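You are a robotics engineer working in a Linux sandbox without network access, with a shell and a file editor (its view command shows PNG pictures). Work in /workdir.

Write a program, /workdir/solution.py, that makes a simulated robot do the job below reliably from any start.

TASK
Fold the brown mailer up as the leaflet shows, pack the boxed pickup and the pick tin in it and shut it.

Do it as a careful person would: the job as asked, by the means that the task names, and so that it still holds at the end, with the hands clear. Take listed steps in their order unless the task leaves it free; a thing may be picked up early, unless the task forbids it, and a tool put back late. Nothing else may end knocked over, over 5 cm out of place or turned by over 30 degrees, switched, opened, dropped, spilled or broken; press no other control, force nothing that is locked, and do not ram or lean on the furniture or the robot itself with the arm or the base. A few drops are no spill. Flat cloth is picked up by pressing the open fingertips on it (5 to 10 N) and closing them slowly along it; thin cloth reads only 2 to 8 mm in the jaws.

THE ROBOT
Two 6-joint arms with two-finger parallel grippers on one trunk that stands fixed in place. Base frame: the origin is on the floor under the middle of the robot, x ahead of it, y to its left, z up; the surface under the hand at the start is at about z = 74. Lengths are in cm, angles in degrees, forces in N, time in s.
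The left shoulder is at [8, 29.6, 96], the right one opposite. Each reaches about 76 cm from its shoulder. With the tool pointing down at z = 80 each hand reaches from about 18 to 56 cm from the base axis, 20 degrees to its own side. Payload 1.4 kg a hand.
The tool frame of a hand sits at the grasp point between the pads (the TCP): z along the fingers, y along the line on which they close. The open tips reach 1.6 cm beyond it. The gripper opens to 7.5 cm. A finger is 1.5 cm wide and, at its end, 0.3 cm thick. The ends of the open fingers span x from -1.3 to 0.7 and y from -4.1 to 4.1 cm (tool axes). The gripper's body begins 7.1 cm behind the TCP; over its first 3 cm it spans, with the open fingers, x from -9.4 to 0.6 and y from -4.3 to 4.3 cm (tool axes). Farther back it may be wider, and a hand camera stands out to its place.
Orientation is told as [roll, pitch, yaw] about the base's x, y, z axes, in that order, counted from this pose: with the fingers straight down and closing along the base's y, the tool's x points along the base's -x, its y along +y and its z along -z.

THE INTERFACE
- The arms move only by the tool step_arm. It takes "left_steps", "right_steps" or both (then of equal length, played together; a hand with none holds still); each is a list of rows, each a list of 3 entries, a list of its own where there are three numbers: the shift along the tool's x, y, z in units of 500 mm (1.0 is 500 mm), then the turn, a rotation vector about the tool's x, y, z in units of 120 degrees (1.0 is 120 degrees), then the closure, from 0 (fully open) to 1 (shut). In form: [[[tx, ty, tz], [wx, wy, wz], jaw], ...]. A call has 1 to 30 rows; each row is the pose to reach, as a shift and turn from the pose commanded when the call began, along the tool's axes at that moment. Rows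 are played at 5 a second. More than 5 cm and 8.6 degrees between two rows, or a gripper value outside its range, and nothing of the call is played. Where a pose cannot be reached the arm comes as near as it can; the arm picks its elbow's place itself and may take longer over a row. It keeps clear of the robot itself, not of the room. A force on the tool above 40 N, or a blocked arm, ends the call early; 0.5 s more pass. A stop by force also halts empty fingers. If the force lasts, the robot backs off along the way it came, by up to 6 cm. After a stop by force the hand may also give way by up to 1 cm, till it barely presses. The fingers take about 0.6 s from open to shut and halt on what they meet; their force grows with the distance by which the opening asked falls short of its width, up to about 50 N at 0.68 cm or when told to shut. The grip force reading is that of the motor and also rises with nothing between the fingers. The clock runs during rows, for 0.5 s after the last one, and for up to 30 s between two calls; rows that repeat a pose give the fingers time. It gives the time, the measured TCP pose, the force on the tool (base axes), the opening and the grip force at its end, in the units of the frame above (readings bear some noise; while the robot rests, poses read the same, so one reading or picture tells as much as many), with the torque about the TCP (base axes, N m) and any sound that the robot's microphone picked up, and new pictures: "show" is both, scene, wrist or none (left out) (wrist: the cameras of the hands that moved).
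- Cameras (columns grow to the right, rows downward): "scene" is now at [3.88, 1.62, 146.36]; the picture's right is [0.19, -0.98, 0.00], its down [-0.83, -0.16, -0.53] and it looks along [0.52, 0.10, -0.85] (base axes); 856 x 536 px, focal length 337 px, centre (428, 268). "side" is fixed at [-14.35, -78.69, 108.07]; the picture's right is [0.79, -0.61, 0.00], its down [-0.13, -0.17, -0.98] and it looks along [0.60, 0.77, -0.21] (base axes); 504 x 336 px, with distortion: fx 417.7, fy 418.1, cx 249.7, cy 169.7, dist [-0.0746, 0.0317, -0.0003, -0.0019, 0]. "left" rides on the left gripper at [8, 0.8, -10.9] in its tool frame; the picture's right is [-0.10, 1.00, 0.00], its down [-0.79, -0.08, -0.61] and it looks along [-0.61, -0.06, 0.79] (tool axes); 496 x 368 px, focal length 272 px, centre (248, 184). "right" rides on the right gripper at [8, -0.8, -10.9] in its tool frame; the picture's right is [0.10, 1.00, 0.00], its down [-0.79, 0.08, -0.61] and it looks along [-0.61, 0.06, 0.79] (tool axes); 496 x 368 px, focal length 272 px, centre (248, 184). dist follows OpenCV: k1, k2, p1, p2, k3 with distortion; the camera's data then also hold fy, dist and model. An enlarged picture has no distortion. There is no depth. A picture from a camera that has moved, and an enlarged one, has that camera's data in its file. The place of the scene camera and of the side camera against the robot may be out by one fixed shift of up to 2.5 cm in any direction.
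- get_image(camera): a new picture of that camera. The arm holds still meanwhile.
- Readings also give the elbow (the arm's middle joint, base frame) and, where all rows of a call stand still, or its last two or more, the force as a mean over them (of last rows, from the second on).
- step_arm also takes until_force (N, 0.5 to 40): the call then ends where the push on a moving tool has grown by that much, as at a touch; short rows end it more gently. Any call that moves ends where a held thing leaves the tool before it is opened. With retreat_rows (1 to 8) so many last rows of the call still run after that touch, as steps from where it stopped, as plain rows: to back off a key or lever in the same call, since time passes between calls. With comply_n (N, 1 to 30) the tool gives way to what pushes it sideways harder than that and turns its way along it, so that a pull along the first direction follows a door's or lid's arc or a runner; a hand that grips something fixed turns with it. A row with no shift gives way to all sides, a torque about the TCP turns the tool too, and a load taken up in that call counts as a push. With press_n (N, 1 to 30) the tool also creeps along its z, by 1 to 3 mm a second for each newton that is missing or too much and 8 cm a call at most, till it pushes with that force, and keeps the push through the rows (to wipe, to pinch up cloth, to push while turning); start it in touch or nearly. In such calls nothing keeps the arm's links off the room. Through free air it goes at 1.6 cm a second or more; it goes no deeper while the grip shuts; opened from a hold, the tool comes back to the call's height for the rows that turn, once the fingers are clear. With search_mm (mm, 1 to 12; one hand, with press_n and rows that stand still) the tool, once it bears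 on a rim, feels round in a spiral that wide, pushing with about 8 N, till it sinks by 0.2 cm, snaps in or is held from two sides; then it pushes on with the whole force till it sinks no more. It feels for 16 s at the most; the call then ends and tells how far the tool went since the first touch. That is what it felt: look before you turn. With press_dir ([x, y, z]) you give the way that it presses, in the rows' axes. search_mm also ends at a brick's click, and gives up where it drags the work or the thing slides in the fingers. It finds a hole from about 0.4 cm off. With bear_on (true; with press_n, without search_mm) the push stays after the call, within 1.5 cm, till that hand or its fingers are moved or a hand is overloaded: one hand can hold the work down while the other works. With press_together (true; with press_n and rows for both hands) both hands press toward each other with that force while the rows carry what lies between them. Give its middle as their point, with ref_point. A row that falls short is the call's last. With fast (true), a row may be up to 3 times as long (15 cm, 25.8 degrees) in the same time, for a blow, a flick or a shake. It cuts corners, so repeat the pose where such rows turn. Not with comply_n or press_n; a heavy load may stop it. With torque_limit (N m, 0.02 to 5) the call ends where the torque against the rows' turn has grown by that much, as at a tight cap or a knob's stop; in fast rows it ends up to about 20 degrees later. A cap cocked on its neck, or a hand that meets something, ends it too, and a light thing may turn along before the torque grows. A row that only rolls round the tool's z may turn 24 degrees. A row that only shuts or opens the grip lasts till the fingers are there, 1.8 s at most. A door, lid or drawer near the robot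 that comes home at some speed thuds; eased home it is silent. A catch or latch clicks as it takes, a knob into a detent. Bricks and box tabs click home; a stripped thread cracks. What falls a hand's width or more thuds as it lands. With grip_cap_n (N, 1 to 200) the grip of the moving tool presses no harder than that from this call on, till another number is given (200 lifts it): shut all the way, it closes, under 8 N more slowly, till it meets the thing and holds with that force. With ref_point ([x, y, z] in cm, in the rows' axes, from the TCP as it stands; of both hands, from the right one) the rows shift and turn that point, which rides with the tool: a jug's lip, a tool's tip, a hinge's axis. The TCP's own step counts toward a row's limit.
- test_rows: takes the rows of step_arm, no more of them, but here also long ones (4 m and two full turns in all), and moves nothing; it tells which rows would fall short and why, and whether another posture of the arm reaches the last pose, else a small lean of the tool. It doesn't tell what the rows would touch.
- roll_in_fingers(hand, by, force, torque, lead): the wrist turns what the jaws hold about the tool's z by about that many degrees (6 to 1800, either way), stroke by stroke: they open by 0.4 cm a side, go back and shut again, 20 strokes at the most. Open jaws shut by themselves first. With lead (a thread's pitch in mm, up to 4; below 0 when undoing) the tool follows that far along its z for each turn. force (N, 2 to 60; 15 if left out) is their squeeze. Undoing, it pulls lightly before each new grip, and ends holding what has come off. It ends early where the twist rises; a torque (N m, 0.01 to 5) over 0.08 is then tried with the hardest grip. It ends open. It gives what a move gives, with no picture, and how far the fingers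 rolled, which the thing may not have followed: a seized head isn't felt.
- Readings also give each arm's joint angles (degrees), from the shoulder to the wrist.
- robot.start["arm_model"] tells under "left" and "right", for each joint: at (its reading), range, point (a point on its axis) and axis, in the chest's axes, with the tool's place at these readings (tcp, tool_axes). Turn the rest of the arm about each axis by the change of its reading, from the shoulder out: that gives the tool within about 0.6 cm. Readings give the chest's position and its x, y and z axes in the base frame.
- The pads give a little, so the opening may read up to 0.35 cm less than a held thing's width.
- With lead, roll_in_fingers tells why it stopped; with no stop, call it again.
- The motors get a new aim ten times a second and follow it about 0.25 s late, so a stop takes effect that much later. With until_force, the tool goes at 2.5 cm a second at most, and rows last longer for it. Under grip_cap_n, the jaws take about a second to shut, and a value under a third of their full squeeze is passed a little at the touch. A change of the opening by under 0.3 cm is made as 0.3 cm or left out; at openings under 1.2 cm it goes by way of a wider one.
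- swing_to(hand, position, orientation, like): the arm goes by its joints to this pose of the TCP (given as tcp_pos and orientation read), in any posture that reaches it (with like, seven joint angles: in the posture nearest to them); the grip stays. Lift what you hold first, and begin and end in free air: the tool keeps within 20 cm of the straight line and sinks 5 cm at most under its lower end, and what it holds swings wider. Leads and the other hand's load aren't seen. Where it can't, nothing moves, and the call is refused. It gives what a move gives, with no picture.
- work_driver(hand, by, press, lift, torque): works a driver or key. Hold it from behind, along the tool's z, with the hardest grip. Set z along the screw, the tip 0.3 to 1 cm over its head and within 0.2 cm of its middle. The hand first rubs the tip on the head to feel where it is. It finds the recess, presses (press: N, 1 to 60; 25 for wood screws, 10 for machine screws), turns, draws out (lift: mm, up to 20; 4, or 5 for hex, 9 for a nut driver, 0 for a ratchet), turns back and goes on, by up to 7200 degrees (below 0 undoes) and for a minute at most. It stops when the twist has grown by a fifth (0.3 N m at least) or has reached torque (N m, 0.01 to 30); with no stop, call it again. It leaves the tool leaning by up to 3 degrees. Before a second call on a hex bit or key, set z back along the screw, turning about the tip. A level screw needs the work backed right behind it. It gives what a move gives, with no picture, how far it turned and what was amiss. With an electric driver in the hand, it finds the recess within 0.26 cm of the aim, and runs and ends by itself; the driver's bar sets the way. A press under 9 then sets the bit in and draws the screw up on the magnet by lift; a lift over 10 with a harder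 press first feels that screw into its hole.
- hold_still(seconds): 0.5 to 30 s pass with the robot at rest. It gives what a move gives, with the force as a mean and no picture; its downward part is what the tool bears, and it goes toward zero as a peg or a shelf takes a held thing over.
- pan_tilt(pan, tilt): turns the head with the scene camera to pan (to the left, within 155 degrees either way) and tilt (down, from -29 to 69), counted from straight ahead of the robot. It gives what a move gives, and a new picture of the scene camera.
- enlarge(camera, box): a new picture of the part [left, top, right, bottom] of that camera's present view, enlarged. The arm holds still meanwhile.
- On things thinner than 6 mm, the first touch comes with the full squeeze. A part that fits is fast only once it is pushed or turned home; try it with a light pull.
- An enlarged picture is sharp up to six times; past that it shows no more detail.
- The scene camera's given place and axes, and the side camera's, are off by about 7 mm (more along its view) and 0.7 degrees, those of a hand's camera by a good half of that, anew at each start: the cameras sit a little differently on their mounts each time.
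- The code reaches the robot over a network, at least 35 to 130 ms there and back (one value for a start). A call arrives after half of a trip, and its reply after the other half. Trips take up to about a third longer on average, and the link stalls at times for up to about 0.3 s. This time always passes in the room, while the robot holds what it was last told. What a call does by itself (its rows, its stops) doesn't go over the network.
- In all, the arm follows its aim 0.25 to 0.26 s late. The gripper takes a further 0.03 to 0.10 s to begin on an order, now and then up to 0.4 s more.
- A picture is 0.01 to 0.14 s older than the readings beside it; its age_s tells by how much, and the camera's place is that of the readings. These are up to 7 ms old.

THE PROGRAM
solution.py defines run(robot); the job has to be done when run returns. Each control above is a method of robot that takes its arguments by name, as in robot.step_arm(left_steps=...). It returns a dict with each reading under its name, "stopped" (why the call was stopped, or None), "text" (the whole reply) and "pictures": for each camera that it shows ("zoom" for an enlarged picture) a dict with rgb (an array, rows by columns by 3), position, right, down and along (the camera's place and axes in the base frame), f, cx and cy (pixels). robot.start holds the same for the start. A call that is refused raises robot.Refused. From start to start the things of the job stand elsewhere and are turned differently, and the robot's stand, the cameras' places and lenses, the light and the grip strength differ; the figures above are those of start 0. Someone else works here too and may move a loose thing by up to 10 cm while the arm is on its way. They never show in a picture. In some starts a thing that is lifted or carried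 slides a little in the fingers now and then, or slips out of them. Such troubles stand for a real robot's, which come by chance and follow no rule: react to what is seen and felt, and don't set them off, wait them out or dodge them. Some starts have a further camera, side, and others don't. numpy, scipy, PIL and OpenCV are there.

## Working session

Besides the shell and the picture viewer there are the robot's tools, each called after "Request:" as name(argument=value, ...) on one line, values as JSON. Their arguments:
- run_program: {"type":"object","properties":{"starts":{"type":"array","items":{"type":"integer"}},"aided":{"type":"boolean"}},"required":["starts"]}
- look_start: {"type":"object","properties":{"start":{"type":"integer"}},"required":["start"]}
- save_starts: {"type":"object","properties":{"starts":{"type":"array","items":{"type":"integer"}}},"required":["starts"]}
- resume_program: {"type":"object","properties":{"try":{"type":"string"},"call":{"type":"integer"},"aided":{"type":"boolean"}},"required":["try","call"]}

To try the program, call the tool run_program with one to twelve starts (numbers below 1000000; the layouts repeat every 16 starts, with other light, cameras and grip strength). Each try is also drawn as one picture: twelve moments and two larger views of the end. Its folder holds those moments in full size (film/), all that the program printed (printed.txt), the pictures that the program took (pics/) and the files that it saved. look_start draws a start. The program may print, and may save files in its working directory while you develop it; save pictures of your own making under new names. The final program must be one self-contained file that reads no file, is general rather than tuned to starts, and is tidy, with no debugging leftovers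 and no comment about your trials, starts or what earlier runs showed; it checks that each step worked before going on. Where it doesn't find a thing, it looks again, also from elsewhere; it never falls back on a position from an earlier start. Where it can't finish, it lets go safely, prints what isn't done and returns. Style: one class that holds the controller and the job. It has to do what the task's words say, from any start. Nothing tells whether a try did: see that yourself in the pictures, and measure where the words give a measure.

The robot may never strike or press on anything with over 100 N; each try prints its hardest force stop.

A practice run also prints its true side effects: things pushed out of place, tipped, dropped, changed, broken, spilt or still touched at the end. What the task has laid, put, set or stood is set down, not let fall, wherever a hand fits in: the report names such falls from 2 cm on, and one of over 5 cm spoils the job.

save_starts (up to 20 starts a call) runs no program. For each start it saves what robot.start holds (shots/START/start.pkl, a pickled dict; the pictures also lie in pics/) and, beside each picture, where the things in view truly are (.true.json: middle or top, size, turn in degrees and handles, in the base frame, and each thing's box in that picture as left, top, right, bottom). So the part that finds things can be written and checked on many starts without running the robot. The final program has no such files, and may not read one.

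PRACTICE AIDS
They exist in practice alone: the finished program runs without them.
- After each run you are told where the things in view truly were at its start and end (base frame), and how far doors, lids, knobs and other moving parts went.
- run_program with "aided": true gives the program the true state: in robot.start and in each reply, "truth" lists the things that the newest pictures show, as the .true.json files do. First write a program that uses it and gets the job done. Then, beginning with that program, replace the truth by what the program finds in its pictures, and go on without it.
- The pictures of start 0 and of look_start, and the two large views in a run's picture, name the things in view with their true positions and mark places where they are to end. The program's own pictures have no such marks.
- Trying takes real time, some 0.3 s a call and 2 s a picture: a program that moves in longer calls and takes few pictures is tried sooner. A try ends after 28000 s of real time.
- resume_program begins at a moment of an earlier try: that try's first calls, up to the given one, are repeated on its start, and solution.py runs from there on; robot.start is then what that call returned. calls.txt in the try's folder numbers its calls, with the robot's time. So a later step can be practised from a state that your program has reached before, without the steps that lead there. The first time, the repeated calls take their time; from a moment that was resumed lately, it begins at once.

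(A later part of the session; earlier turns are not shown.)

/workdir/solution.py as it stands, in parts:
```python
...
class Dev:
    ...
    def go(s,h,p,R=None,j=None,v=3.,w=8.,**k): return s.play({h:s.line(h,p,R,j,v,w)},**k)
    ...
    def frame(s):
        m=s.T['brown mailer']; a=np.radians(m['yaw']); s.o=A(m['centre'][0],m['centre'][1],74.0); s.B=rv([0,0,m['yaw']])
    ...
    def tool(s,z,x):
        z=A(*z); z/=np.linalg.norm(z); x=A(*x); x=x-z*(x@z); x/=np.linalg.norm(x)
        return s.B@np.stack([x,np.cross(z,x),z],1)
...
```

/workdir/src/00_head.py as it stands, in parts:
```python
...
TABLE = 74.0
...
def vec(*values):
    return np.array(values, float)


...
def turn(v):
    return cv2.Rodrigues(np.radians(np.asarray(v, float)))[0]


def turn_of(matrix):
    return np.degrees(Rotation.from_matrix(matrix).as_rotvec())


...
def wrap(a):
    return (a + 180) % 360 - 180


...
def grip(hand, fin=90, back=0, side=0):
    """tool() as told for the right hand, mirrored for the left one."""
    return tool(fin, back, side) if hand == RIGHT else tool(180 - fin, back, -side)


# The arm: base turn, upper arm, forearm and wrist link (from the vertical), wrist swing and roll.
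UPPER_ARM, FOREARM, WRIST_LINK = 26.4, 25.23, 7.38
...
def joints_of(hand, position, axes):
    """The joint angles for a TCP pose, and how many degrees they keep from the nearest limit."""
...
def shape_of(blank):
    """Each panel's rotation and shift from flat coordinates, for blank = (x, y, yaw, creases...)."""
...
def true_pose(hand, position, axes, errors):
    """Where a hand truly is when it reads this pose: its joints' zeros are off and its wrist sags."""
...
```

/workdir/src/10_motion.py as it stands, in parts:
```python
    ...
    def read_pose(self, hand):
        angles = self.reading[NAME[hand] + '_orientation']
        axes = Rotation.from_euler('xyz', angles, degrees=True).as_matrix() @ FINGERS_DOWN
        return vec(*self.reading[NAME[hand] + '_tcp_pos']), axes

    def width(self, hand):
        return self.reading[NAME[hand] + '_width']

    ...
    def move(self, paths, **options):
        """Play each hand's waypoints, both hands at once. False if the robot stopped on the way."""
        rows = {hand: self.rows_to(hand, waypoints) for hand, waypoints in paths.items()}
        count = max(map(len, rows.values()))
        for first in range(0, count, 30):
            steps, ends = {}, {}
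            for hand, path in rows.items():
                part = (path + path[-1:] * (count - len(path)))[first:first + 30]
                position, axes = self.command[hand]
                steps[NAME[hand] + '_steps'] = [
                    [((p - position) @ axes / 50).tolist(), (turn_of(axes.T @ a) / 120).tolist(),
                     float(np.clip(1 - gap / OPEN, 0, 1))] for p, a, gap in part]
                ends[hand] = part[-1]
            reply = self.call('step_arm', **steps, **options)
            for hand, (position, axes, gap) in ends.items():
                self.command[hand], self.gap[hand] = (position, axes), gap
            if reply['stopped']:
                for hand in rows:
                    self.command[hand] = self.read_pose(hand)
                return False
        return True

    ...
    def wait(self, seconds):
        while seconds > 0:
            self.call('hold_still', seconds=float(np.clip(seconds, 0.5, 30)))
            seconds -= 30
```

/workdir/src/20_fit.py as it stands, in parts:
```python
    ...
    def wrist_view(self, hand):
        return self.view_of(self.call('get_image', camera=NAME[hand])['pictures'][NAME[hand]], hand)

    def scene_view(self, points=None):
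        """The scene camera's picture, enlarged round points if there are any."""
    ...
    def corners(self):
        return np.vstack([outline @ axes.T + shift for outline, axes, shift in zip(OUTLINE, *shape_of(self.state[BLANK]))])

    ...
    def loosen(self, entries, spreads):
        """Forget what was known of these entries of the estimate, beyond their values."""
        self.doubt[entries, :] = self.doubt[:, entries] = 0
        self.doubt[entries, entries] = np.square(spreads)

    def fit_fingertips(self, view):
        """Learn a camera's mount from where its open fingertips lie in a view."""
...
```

```bash
cd /workdir; df -h . | tail -1; cat > dev/harness.py <<'EOF'


import pickle, glob, time
np.set_printoptions(precision=2, suppress=True, linewidth=170)
_log = open('log.txt', 'w'); _print = print
def print(*a): _print(*a, file=_log, flush=True)
TRUE = {'front': 'front wall', 'back': 'back wall', 'lid': 'lid', 'tuck': 'tuck flap'}
for _s in NAME:
    for _k, _v in (('front ear', 'front ear'), ('back ear', 'back ear'), ('wing', 'lid wing'), ('outer', 'outer wall'), ('top', 'wall top'), ('inner', 'inner wall')):
        TRUE[_k, _s] = NAME[_s] + ' ' + _v
def short(n): return n if isinstance(n, str) else 'RL'[n[1] < 0] + ''.join(w[0] for w in n[0].split())
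class Dev(MailerJob):
    def __init__(s, robot):
        s.T = {}; s.calls = 0; s.nrec = 0; s.fresh = set()
        if 'scene' not in (robot.start.get('pictures') or {}):
            robot.start['pictures'] = {'scene': None}
        super().__init__(robot); s.take(robot.start)
    def take(s, r):
        for t in r.get('truth') or []: s.T[t['name']] = t; s.fresh.add(t['name'])
    def call(s, control, **k):
        r = super().call(control, **k); s.calls += 1; s.take(r)
        if r.get('stopped'): print('STOP', s.calls, r['stopped'])
        if r.get('sound') or 'click' in r['text'] or 'thud' in r['text']: print('SOUND', s.calls, r.get('sound') or [l for l in r['text'].split('\n') if 'click' in l or 'thud' in l])
        if 'short' in r['text'] and control == 'step_arm': print('SHORT', s.calls, [l[:200] for l in r['text'].split('\n') if 'short' in l])
        return r
    def rows_to(s, hand, w):
        rows = super().rows_to(hand, w); sl = [joints_of(hand, p, a) for p, a, g in rows]; q, m = min(sl, key=lambda x: x[1])
        if m < 0: print('IK', s.calls, NAME[hand], 'slack %.0f' % m, q)
        return rows
    def ckpt(s, tag):
        print('CKPT', tag, 'call', s.calls, 't=%.0f' % s.reading['clock'])
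        pickle.dump({k: v for k, v in s.__dict__.items() if k != 'robot'}, open('ck_%s.pkl' % tag, 'wb'))
    def restore(s, run, tag):
        rd = s.reading; s.__dict__.update(pickle.load(open(glob.glob('/workdir/runs/%s*/ck_%s.pkl' % (run, tag))[0], 'rb'))); s.reading.update(rd)
    def true_angles(s): return {n: s.T['brown mailer ' + v]['now'] for n, v in TRUE.items() if 'brown mailer ' + v in s.T}
    def tell(s, tag=''):
        m = s.T['brown mailer']
        print('%-10s t=%.0f' % (tag, s.reading['clock']), m['centre'], m['yaw'], m['tilt'], 'est', s.state[54:57],
              ' '.join('%s%s=%.0f' % (short(n), '' if 'brown mailer ' + TRUE[n] in s.fresh else '?', a) for n, a in s.true_angles().items() if abs(a) > .7))
    def peek(s, tag='', hands=()):
        s.fresh = set(); v = s.scene_view(s.frame()[0] + vec([-14, -24, 0], [26, 24, 0], [0, 0, 18])); s.tell(tag)
        for h in hands: s.hand(h)
        return v
    def hand(s, h, tag=''):
        p, R = s.tip(h); rp, rR = s.read_pose(h); cp, cR = s.command[h]; F = s.frame()[1]
        print('   ', tag, NAME[h], 'tip', p, 'lag', (rp + rR @ TIP - cp - cR @ TIP) @ F, 'rot', (turn_of(rR @ cR.T) @ F).round(1), 'F', (vec(*s.reading[NAME[h] + '_wrist_force']) @ F).round(1), 'w', s.width(h))
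    def record(s, tag, views):
        s.nrec += 1
        pickle.dump(dict(tag=tag, state=s.state.copy(), doubt=s.doubt.copy(), T=dict(s.T), angles=s.true_angles(),
                         views=[dict(v, logs=None, rgb=cv2.imencode('.png', v['rgb'])[1]) for v in views]), open('rec_%02d.pkl' % s.nrec, 'wb'))
    def sync(s, tag='', refit=True):
        s.fresh = set(); views = [s.scene_view(s.corners())] + [s.wrist_view(h) for h in NAME]
        for n, a in s.true_angles().items(): s.state[56 + INDEX[n]] = a
        s.record(tag, views); m = s.T['brown mailer']
        if refit:
            s.state[54:57] = s.true_place(); s.loosen(np.arange(54, 57), [.5, .5, 1.5]); s.loosen(np.arange(57, len(s.state)), np.full(17, .5)[:len(s.state) - 57])
            print('    fit', ['%.2f' % s.fit(v) for v in views])
        s.tell(tag)
    def true_place(s):
        m = s.T['brown mailer']; return vec(*m['centre'][:2], m['yaw']) + getattr(s, 'bias', 0)
    def note_bias(s):
        s.bias = 0; s.bias = s.state[54:57] - s.true_place(); print('bias', s.bias)
EOF
cat > dev/mk <<'EOF'
#!/bin/bash
cd /workdir; cat src/[0-8]*.py dev/harness.py dev/$1.py > solution.py; python3 -m py_compile solution.py
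EOF
chmod +x dev/mk
cat > src/30_setup.py <<'EOF'

    # ------------------------------------------------------------------ getting ready

    def park(self, *hands):
        """Raise the hands and take them to the sides, out of the scene camera's way."""
        paths = {}
        for hand in hands or NAME:
            position, axes = true_pose(hand, *self.read_pose(hand), self.state[ARM[hand]])
            tip = position + axes @ TIP
            paths[hand] = [(vec(tip[0], tip[1], max(tip[2], TABLE + 15)), axes, self.gap[hand], 4.5),
                           (vec(29, -38 * hand, TABLE + 19), grip(hand, 10, 0, -20), self.gap[hand], 4.5)]
        self.move(paths)

    def calibrate(self, poses):
        """Look at the flat blank from these tool poses, to learn how the hands are off."""
        for (ahead, aside, height), *orientation in poses:
            middle = vec(*np.clip(self.state[BLANK][:2], (34, -7), (40, 7)), TABLE)
            self.move({hand: [(middle + (ahead, -aside * hand, height), turn([0, 0, -90]) @ grip(hand, *orientation), OPEN, 4.5)]
                       for hand in NAME})
            for hand in NAME:
                view = self.wrist_view(hand)
                self.fit_fingertips(view)
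                self.fit(view, (40, 40, 25, 15, 8, 4, 3, 3))

    def slide_blank(self, hand, goal, spot=(0, 3)):
        """Press both fingertips on the blank at spot and take it to goal = (x, y, yaw)."""
        start = self.state[BLANK][:3].copy()
        twist = wrap(goal[2] - start[2])
        axes = tool(hand * 20 - twist / 2 - start[2], 12)
        self.go(hand, self.at((*spot, 12), axes, OPEN, 4.5), self.at((*spot, 1.5), axes, OPEN), self.at((*spot, -0.4), axes, OPEN, 0.7))
        path = []
        for share in np.linspace(0, 1, 9)[1:]:
            self.state[BLANK][:3] = start + share * np.r_[goal[:2] - start[:2], twist]
            path.append(self.at((*spot, -0.4), axes, OPEN, 1.0))
        self.go(hand, *path, self.at((*spot, 1.5), axes, OPEN, 0.7), self.at((*spot, 12), axes, OPEN))
EOF
cat > src/40_fold.py <<'EOF'

    # ------------------------------------------------------------------ folding

    def angle(self, panel):
        return self.state[BLANK][2 + INDEX[panel]]

    def place_of(self, panel, angles=()):
        """A panel's rotation and shift in the mailer's frame, with some creases set anew."""
        blank = np.r_[0, 0, 0, self.state[BLANK][3:]]
        for name, value in dict(angles).items():
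            blank[2 + INDEX[name]] = value
        turns, shifts = shape_of(blank)
        return turns[INDEX[panel]], shifts[INDEX[panel]] - TABLE * UP

    def hold_down(self, hand, spot, axes, gap=0.0, depth=0.9):
        self.go(hand, self.at((*spot, 11), axes, gap, 4.5), self.at((*spot, 1.5), axes, gap), self.at((*spot, CARD - depth), axes, gap, 0.7))

    def lift_off(self, hand, height=11):
        point, axes = self.tip(hand)
        return [self.at(point + UP * 1.5, axes, self.gap[hand], 1), self.at((*point[:2], max(height, point[2] + 2)), axes, self.gap[hand])]

    def push_flap_over(self, hand, crease, outward, length, lean, last=140):
        """Catch a flat flap's edge with the shut fingers and push it round its crease to last degrees.
        lean(side) gives the tool's axes when it leans outward by side."""
        def stop(reach, height, side, speed):
            return self.at((*(vec(*crease) + reach * vec(*outward)), height), lean(side), 0, speed)

        self.go(hand, stop(length + 1.3, 9, 0, 4.5), stop(length + 1.3, 1.2, 0, 3), stop(length + 1.3, -0.35, 0, 0.5))
        path = [stop(length - 0.6, -0.1, 0, 0.4)]
        for angle in [3, 6, 10, *range(20, last + 1, 10)]:
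            radius = length - np.interp(angle, (0, 50, 90), (0, 0, 1.6))
            side = np.interp(angle, (20, 70), (0, 30))
            bite = np.interp(angle, (0, 40, 90, 130), (0.6, 0.6, -0.4, 0))
            path.append(stop(radius * cos(angle) - bite, radius * sin(angle) + np.interp(angle, (0, 90, 140), (0, 0.2, 0.1)), side, 0.4 if angle < 20 else 1))
        self.go(hand, *path)
        return path
EOF
cat > dev/e5.py <<'EOF'
CAL=[((2,17,12),90,0,0),((2,15,11),90,20,45),((-2,15,11),130,35,0),((-5,14,12),175,30,0),((6,16,9),90,15,10),((0,14,13),90,50,10),((-2,15,12),170,25,-40)]
def run(robot):
    d=Dev(robot); d.park(); d.call('pan_tilt',pan=0,tilt=62); d.scene_view()
    d.state[54:57]=d.true_place()
    print(d.fit(d.scene_view(d.corners()),(40,40,25,15,8,4,3,3)))
    d.calibrate(CAL); d.park(); d.note_bias(); d.sync('start')
    d.slide_blank(RIGHT,vec(30,0,-90)); d.park(); d.sync('slid'); d.ckpt('slid')
    for h in (RIGHT,LEFT):
        d.hold_down(-h,(-3*h,18),grip(-h,90,15,35)); d.hand(-h,'hold')
        path=d.push_flap_over(h,(8.2*h,19),(h,0),5.85,lambda sd:grip(h,90,15,sd)); d.peek('over',(h,-h))
        for t in ((0,10,20,30,60) if h==RIGHT else (10,)):
            d.wait(t); d.go(h,*path[-2:-9:-1]); d.peek('rest+%d'%t); d.go(h,*path[-8:])
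        d.go(h,*path[-2:-9:-1])
        d.move({k:d.lift_off(k) for k in NAME}); d.park(); d.sync('wing')
    d.ckpt('wings')
EOF
dev/mk e5
```

```text
/dev/vda        252G  1.7G   80G   3% /
```

Request:
run_program(starts=[13], aided=true)

```text
start 13: the program ran to its end; ended at 207 s after 81 calls; force stops 0; side effects: none; picture: runs/012_start13/film.png
truly, at the start (base frame, cm): brown mailer middle [35.2, -3.3, 74.1], turned -79.0 degrees; boxed pickup middle [46.8, 24.4, 75.3], turned -12.0 degrees; brown mailer inside top [35.6, -3.2, 74.3], turned -79.0 degrees; pick tin middle [36.5, -35.6, 74.8], turned 139.0 degrees; brown mailer left outer wall middle [32.9, 9.3, 74.1], turned to -0.0 degrees (shut 90.0, open 0.0); brown mailer left wall top middle [32.2, 13.0, 74.1], turned to 0.0 degrees (shut 90.0, open 0.0); brown mailer left front ear middle [24.3, 6.4, 74.1], turned to -0.0 degrees (shut 90.0, open 0.0); brown mailer left inner wall middle [31.5, 16.6, 74.1], turned to 0.0 degrees (shut 90.0, open 0.0); brown mailer left back ear middle [41.9, 9.6, 74.1], turned to 0.0 degrees (shut 90.0, open 0.0); brown mailer front wall middle [26.3, -5.0, 74.1], turned to 0.0 degrees (shut 90.0, open 0.0); brown mailer back wall middle [44.2, -1.6, 74.1], turned to -0.0 degrees (shut 90.0, open 0.0); brown mailer right wall top middle [38.3, -19.6, 74.1], turned to 0.0 degrees (shut 90.0, open 0.0); brown mailer right inner wall middle [38.9, -23.3, 74.1], turned to 0.0 degrees (shut 90.0, open 0.0); brown mailer right front ear middle [28.5, -16.3, 74.1], turned to -0.0 degrees (shut 90.0, open 0.0); brown mailer right outer wall middle [37.6, -15.9, 74.1], turned to -0.0 degrees (shut 90.0, open 0.0); brown mailer left lid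 wing middle [51.0, 10.6, 74.1], turned to 0.0 degrees (shut 90.0, open 0.0)
truly, at the end (base frame, cm): brown mailer middle [35.2, -3.3, 74.1], turned -79.0 degrees; boxed pickup middle [46.8, 24.4, 75.3], turned -12.0 degrees; brown mailer inside top [35.6, -3.2, 74.3], turned -79.0 degrees; pick tin middle [36.5, -35.6, 74.8], turned 139.0 degrees; brown mailer left back ear middle [41.9, 9.6, 74.1], turned to 0.0 degrees (shut 90.0, open 0.0); brown mailer left lid wing middle [51.0, 10.6, 74.1], turned to 0.0 degrees (shut 90.0, open 0.0); brown mailer right front ear middle [28.5, -16.3, 74.1], turned to -0.0 degrees (shut 90.0, open 0.0); brown mailer left outer wall middle [32.9, 9.3, 74.1], turned to -0.0 degrees (shut 90.0, open 0.0); brown mailer left wall top middle [32.2, 13.0, 74.1], turned to 0.0 degrees (shut 90.0, open 0.0); brown mailer left inner wall middle [31.5, 16.6, 74.1], turned to 0.0 degrees (shut 90.0, open 0.0); brown mailer back wall middle [44.2, -1.6, 74.1], turned to -0.0 degrees (shut 90.0, open 0.0); brown mailer lid middle [53.0, 0.0, 74.1], turned to -0.0 degrees (shut 90.0, open 0.0); brown mailer front wall middle [26.3, -5.0, 74.1], turned to 0.0 degrees (shut 90.0, open 0.0); brown mailer right wall top middle [38.3, -19.6, 74.1], turned to 0.0 degrees (shut 90.0, open 0.0); brown mailer right outer wall middle [37.6, -15.9, 74.1], turned to -0.0 degrees (shut 90.0, open 0.0); brown mailer right inner wall middle [38.9, -23.3, 74.1], turned to 0.0 degrees (shut 90.0, open 0.0)
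truly, parts that move: brown mailer left outer wall turns from 90 (shut) to 0 (open) degrees: -0 at the start, -0 to -0 on the way, -0 at the end; brown mailer left wall top turns from 90 (shut) to 0 (open) degrees: 0 at the start, 0 to 0 on the way, 0 at the end; brown mailer left front ear turns from 90 (shut) to 0 (open) degrees: -0 at the start, -0 to -0 on the way, -0 at the end; brown mailer left inner wall turns from 90 (shut) to 0 (open) degrees: 0 at the start, 0 to 0 on the way, 0 at the end; brown mailer left back ear turns from 90 (shut) to 0 (open) degrees: 0 at the start, 0 to 0 on the way, 0 at the end; brown mailer front wall turns from 90 (shut) to 0 (open) degrees: 0 at the start, 0 to 0 on the way, 0 at the end; brown mailer back wall turns from 90 (shut) to 0 (open) degrees: -0 at the start, -0 to -0 on the way, -0 at the end; brown mailer right wall top turns from 90 (shut) to 0 (open) degrees: 0 at the start, 0 to 0 on the way, 0 at the end
```

```bash
cd /workdir; dev/l
```

```text
== runs/012_start13
IK 0 left slack -13 [  37.13   -0.18  101.66  195.07   13.52 -131.1 ]
SHORT 1 ['left hand out of reach, approached as far as the arm can: row 21 (row 21: joint 6 at its end (1 is at the shoulder); short by 0.6 cm and 4.0 degrees)']
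0.9235127478753541
IK 4 left slack -8 [  34.71    0.92  102.61  195.28   13.02 -125.7 ]
IK 25 left slack -61 [ 19.12 -21.96 103.63 184.84  31.82 179.32]
SHORT 26 ["left hand out of reach, approached as far as the arm can: row 2 (row 2: the arm would meet the robot's body; short by 1.7 cm and 4.0 degrees)"]
bias [ 0.74  0.16 -0.63]
    fit ['0.73', '0.79', '0.96']
start      t=28 [35.2, -3.3, 74.1] -79.0 0 est [ 35.93  -3.14 -79.63] 
SHORT 30 ["right hand out of reach, approached as far as the arm can: row 4 (row 4: the arm would meet the robot's body; short by 2.6 cm and 2.0 degrees)"]
SHORT 31 ["right hand out of reach, approached as far as the arm can: row 1 (row 1: the arm would meet the robot's body; short by 0.8 cm and 1.0 degrees)"]
IK 31 left slack -62 [ 18.36 -26.14 102.59 185.69  32.95 179.88]
SHORT 32 ['right hand out of reach, approached as far as the arm can: row 6 (row 6: joint 6 at its end (1 is at the shoulder); short by 0.3 cm and 2.0 degrees)']
    fit ['0.72', '0.96', '0.97']
slid       t=32 [35.2, -3.3, 74.1] -79.0 0 est [ 35.91  -3.13 -79.62] 
CKPT slid call 35 t=32
IK 35 left slack -14 [  32.47   -1.21  102.55  194.13   13.09 -131.56]
SHORT 36 ['left hand out of reach, approached as far as the arm can: row 11 (row 11: joint 6 at its end (1 is at the shoulder); short by 1.0 cm and 4.0 degrees)']
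    hold left tip [-14.79  17.12  14.18] lag [-12.28  -0.79  14.48] rot [  71.4   77.3 -132.4] F [-0.2 -0.4  1.2] w 3.58
SHORT 37 ["right hand out of reach, approached as far as the arm can: row 1 (row 1: the arm would meet the robot's body; short by 2.3 cm and 2.0 degrees)"]
SHORT 38 ["right hand out of reach, approached as far as the arm can: row 1 (row 1: the arm would meet the robot's body; short by 0.4 cm and 0.0 degrees)"]
over       t=37 [35.2, -3.3, 74.1] -79.0 0 est [ 35.91  -3.13 -79.62] 
     right tip [ 13.38 -12.38  14.02] lag [  8.14 -31.05  10.7 ] rot [ 79.7 -47.8 102.1] F [1.3 1.  0.8] w 0.0
     left tip [-14.84  17.16  14.14] lag [-12.32  -0.76  14.43] rot [  71.4   77.1 -132.5] F [ 0.6  1.3 -0.2] w 3.58
SHORT 40 ["right hand out of reach, approached as far as the arm can: row 1 (row 1: the arm would meet the robot's body; short by 0.5 cm and 0.0 degrees)"]
rest+0     t=38 [35.2, -3.3, 74.1] -79.0 0 est [ 35.91  -3.13 -79.62] 
SHORT 42 ["right hand out of reach, approached as far as the arm can: row 2 (row 2: the arm would meet the robot's body; short by 0.7 cm and 0.0 degrees)"]
rest+10    t=52 [35.2, -3.3, 74.1] -79.0 0 est [ 35.91  -3.13 -79.62] 
SHORT 46 ["right hand out of reach, approached as far as the arm can: row 8 (row 8: the arm would meet the robot's body; short by 0.9 cm and 0.0 degrees)"]
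rest+20    t=77 [35.2, -3.3, 74.1] -79.0 0 est [ 35.91  -3.13 -79.62] 
SHORT 50 ["right hand out of reach, approached as far as the arm can: row 8 (row 8: the arm would meet the robot's body; short by 0.5 cm and 0.0 degrees)"]
rest+30    t=111 [35.2, -3.3, 74.1] -79.0 0 est [ 35.91  -3.13 -79.62] 
rest+60    t=177 [35.2, -3.3, 74.1] -79.0 0 est [ 35.91  -3.13 -79.62] 
SHORT 61 ['left hand out of reach, approached as far as the arm can: row 1 (row 1: joint 6 at its end (1 is at the shoulder); short by 0.5 cm and 5.0 degrees)', 'right hand out of reach, approached as far as the arm can:
SHORT 62 ['left hand out of reach, approached as far as the arm can: row 1 (row 1: joint 6 at its end (1 is at the shoulder); short by 0.6 cm and 5.0 degrees)', 'right hand out of reach, approached as far as the arm can:
IK 62 right slack -0 [  13.85  -65.71   78.04  142.83  -29.51 -118.29]
IK 62 left slack -61 [  11.91  -10.47  107.23  171.41   22.68 -179.15]
SHORT 63 ['left hand out of reach, approached as far as the arm can: row 2 (row 2: joint 6 at its end (1 is at the shoulder); short by 3.7 cm and 7.0 degrees)']
    fit ['0.87', '0.88', '0.83']
wing       t=184 [35.2, -3.3, 74.1] -79.0 0 est [ 35.92  -3.12 -79.61] 
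SHORT 67 ["right hand out of reach, approached as far as the arm can: row 1 (row 1: the arm would meet the robot's body; short by 0.8 cm and 1.0 degrees)"]
    hold right tip [ 13.85 -17.62  17.09] lag [ 10.88 -35.47  17.07] rot [ 75.4 -48.  100. ] F [ 1.2 -0.2 -2.8] w 0.0
IK 67 left slack -13 [  32.7     1.29  102.66  196.12   11.49 -130.82]
SHORT 68 ['left hand out of reach, approached as far as the arm can: row 1 (row 1: joint 6 at its end (1 is at the shoulder); short by 1.6 cm and 8.0 degrees)']
SHORT 69 ['left hand out of reach, approached as far as the arm can: row 5 (row 5: joint 6 at its end (1 is at the shoulder); short by 0.5 cm and 1.0 degrees)']
over       t=188 [35.2, -3.3, 74.1] -79.0 0 est [ 35.92  -3.12 -79.61] 
     left tip [-15.53  15.69  12.39] lag [-11.05  -3.18   9.27] rot [  64.4   74.8 -135.1] F [ 1.3  2.3 -1.2] w 0.0
     right tip [ 13.99 -17.6   17.08] lag [ 11.02 -35.45  17.06] rot [ 74.9 -48.3  99.6] F [ 2.1 -0.2 -0.5] w 0.0
rest+10    t=200 [35.2, -3.3, 74.1] -79.0 0 est [ 35.92  -3.12 -79.61] 
SHORT 76 ["right hand out of reach, approached as far as the arm can: row 1 (row 1: the arm would meet the robot's body; short by 1.0 cm and 3.0 degrees)"]
SHORT 77 ['left hand out of reach, approached as far as the arm can: row 1 (row 1: joint 6 at its end (1 is at the shoulder); short by 0.4 cm and 5.0 degrees)', "right hand out of reach, approached as far as the arm can:
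IK 77 left slack -60 [  11.06  -14.41  104.6   171.02   22.18 -178.44]
SHORT 78 ['left hand out of reach, approached as far as the arm can: row 1 (row 1: joint 6 at its end (1 is at the shoulder); short by 1.4 cm and 4.0 degrees)', "right hand out of reach, approached as far as the arm can:
    fit ['0.83', '0.97', '0.82']
wing       t=207 [35.2, -3.3, 74.1] -79.0 0 est [ 35.93  -3.12 -79.62] 
CKPT wings call 81 t=207
```

```bash
cd /workdir; python3 - <<'EOF'
import re
def sub(f,a,b):
    s=open(f).read(); assert a in s,(f,a); open(f,'w').write(s.replace(a,b))
sub('src/30_setup.py',"grip(hand, 10, 0, -20)","SQUARE @ grip(hand, 100, 0, 10)")
sub('src/30_setup.py',"vec(29, -38 * hand, TABLE + 19)","vec(31, -38 * hand, TABLE + 19)")
sub('src/30_setup.py',"turn([0, 0, -90]) @ grip","SQUARE @ grip")
sub('src/00_head.py',"# The arm: base","SQUARE = turn([0, 0, -90])  # the mailer's axes when its lid points away from the robot\n\n# The arm: base")
sub('src/10_motion.py',"if reply['stopped']:","if reply['stopped'] or 'out of reach' in reply['text']:")
sub('dev/harness.py',"print('SHORT', s.calls, [l[:200] for l in r['text'].split('\\n') if 'short' in l])","print('SHORT', s.calls, '|'.join(l[:300] for l in r['text'].split('\\n') if 'short' in l or 'command' in l))")
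EOF
cat > dev/sub.py <<'EOF'
def sub(f,a,b):
    f=f if '/' in f else __import__('glob').glob('/workdir/src/'+f+'*')[0]
    s=open(f).read(); assert s.count(a)==1,(f,a,s.count(a)); open(f,'w').write(s.replace(a,b))
EOF
dev/mk e5
```

```text
(no output)
```

Request:
run_program(starts=[13], aided=true)

```text
start 13: the program ran to its end; ended at 235 s after 79 calls; force stops 0; side effects: none; picture: runs/013_start13/film.png
truly, at the start (base frame, cm): brown mailer middle [35.2, -3.3, 74.1], turned -79.0 degrees; boxed pickup middle [46.8, 24.4, 75.3], turned -12.0 degrees; brown mailer inside top [35.6, -3.2, 74.3], turned -79.0 degrees; pick tin middle [36.5, -35.6, 74.8], turned 139.0 degrees; brown mailer left outer wall middle [32.9, 9.3, 74.1], turned to -0.0 degrees (shut 90.0, open 0.0); brown mailer left wall top middle [32.2, 13.0, 74.1], turned to 0.0 degrees (shut 90.0, open 0.0); brown mailer left front ear middle [24.3, 6.4, 74.1], turned to -0.0 degrees (shut 90.0, open 0.0); brown mailer left inner wall middle [31.5, 16.6, 74.1], turned to 0.0 degrees (shut 90.0, open 0.0); brown mailer left back ear middle [41.9, 9.6, 74.1], turned to 0.0 degrees (shut 90.0, open 0.0); brown mailer front wall middle [26.3, -5.0, 74.1], turned to 0.0 degrees (shut 90.0, open 0.0); brown mailer back wall middle [44.2, -1.6, 74.1], turned to -0.0 degrees (shut 90.0, open 0.0); brown mailer right wall top middle [38.3, -19.6, 74.1], turned to 0.0 degrees (shut 90.0, open 0.0); brown mailer right inner wall middle [38.9, -23.3, 74.1], turned to 0.0 degrees (shut 90.0, open 0.0); brown mailer right front ear middle [28.5, -16.3, 74.1], turned to -0.0 degrees (shut 90.0, open 0.0); brown mailer right outer wall middle [37.6, -15.9, 74.1], turned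 to -0.0 degrees (shut 90.0, open 0.0); brown mailer left lid wing middle [51.0, 10.6, 74.1], turned to 0.0 degrees (shut 90.0, open 0.0)
truly, at the end (base frame, cm): brown mailer middle [33.1, -0.7, 74.2], turned -80.0 degrees; boxed pickup middle [46.8, 24.4, 75.3], turned -12.0 degrees; brown mailer inside top [33.5, -0.7, 74.3], turned -80.0 degrees; pick tin middle [36.5, -35.6, 74.8], turned 139.0 degrees; brown mailer right inner wall middle [36.6, -20.7, 74.2], turned to -0.0 degrees (shut 90.0, open 0.0); brown mailer left inner wall middle [29.5, 19.3, 74.2], turned to -0.0 degrees (shut 90.0, open 0.0); brown mailer right wall top middle [35.9, -17.1, 74.2], turned to 0.0 degrees (shut 90.0, open 0.0); brown mailer left wall top middle [30.2, 15.6, 74.2], turned to -0.0 degrees (shut 90.0, open 0.0); brown mailer right front ear middle [26.2, -13.6, 74.2], turned to 0.0 degrees (shut 90.0, open 0.0); brown mailer right outer wall middle [35.3, -13.3, 74.2], turned to 0.0 degrees (shut 90.0, open 0.0); brown mailer left outer wall middle [30.8, 11.9, 74.2], turned to 0.0 degrees (shut 90.0, open 0.0); brown mailer left back ear middle [39.9, 12.2, 74.2], turned to 0.0 degrees (shut 90.0, open 0.0); brown mailer left front ear middle [22.2, 9.0, 74.2], turned to -0.0 degrees (shut 90.0, open 0.0); brown mailer right back ear middle [43.9, -10.5, 74.2], turned to 0.0 degrees (shut 90.0, open 0.0); brown mailer left lid wing middle [48.9, 13.0, 74.2], turned to 0.0 degrees (shut 90.0, open 0.0); brown mailer front wall middle [24.1, -2.3, 74.2], turned to 0.0 degrees (shut 90.0, open 0.0)
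truly, parts that move: brown mailer left outer wall turns from 90 (shut) to 0 (open) degrees: -0 at the start, -0 to -0 on the way, 0 at the end; brown mailer left wall top turns from 90 (shut) to 0 (open) degrees: 0 at the start, 0 to 0 on the way, -0 at the end; brown mailer left front ear turns from 90 (shut) to 0 (open) degrees: -0 at the start, -0 to -0 on the way, -0 at the end; brown mailer left inner wall turns from 90 (shut) to 0 (open) degrees: 0 at the start, 0 to 0 on the way, -0 at the end; brown mailer left back ear turns from 90 (shut) to 0 (open) degrees: 0 at the start, 0 to 0 on the way, 0 at the end; brown mailer front wall turns from 90 (shut) to 0 (open) degrees: 0 at the start, 0 to 0 on the way, 0 at the end; brown mailer back wall turns from 90 (shut) to 0 (open) degrees: -0 at the start, -0 to -0 on the way, -0 at the end; brown mailer right wall top turns from 90 (shut) to 0 (open) degrees: 0 at the start, 0 to 0 on the way, 0 at the end
```

```bash
cd /workdir; dev/l
```

```text
== runs/013_start13
0.9206798866855525
bias [ 0.67  0.21 -0.56]
    fit ['0.93', '0.54', '0.62']
start      t=24 [35.2, -3.3, 74.1] -79.0 0 est [ 35.85  -3.09 -79.59] 
    fit ['0.88', '0.64', '0.66']
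slid       t=34 [32.6, -0.8, 74.2] -80.0 0 est [ 33.29  -0.59 -80.17] 
CKPT slid call 35 t=34
    hold left tip [-2.51 18.11  0.3 ] lag [0.5  0.12 0.9 ] rot [ 0.  -1.8 -0.6] F [-3.9 -3.3 10.3] w 0.0
over       t=48 [32.9, -1.1, 74.2] -80.0 0 est [ 33.29  -0.59 -80.17] 
     right tip [ 5.02 19.08  2.94] lag [0.08 0.08 0.11] rot [-0.   0.1  0.2] F [ 1.4 -6.6  1.3] w 0.0
     left tip [-2.45 18.1   0.32] lag [0.56 0.12 0.92] rot [-0.1 -2.2 -0.6] F [-3.5 -2.1  7.9] w 0.0
rest+0     t=50 [32.9, -1.1, 74.2] -80.0 0 est [ 33.29  -0.59 -80.17] 
rest+10    t=65 [32.9, -1.1, 74.2] -80.0 0 est [ 33.29  -0.59 -80.17] 
rest+20    t=90 [32.9, -1.1, 74.2] -80.0 0 est [ 33.29  -0.59 -80.17] 
rest+30    t=125 [32.9, -1.1, 74.2] -80.0 0 est [ 33.29  -0.59 -80.17] 
rest+60    t=190 [32.9, -1.1, 74.2] -80.0 0 est [ 33.29  -0.59 -80.17] 
    fit ['0.92', '0.97', '0.98']
wing       t=199 [32.9, -1.1, 74.2] -80.0 0 est [ 33.57  -0.88 -80.45] 
    hold right tip [ 2.61 18.19  0.45] lag [-0.39  0.2   1.05] rot [0.2 1.7 0.4] F [2.3 0.4 7.8] w 0.0
over       t=214 [33.1, -0.7, 74.2] -80.0 0 est [ 33.57  -0.88 -80.45] 
     left tip [-5.01 18.88  3.05] lag [-0.07 -0.12  0.22] rot [-0.3 -0.1 -0.2] F [-1.6 -4.2  2.3] w 0.0
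     right tip [ 2.56 18.2   0.44] lag [-0.44  0.22  1.04] rot [0.2 2.  0.3] F [ 1.4 -1.7  8. ] w 0.0
rest+10    t=226 [33.1, -0.7, 74.2] -80.0 0 est [ 33.57  -0.88 -80.45] 
    fit ['0.93', '0.96', '0.98']
wing       t=235 [33.1, -0.7, 74.2] -80.0 0 est [ 33.72  -0.53 -80.2 ] 
CKPT wings call 79 t=235
```

```bash
cd /workdir; ls; ls src dev
```

```text
__pycache__
dev
pics
runs
shots
solution.py
src
start0
dev:
calfit.py
calfit2.py
e1.py
e2.py
e3.py
e4.py
e5.py
flatfit.py
harness.py
l
lib0.py
mk
mont.py
sub.py
t1.py
tips.py
tops.py
util.py

src:
00_head.py
10_motion.py
20_fit.py
30_setup.py
40_fold.py
```

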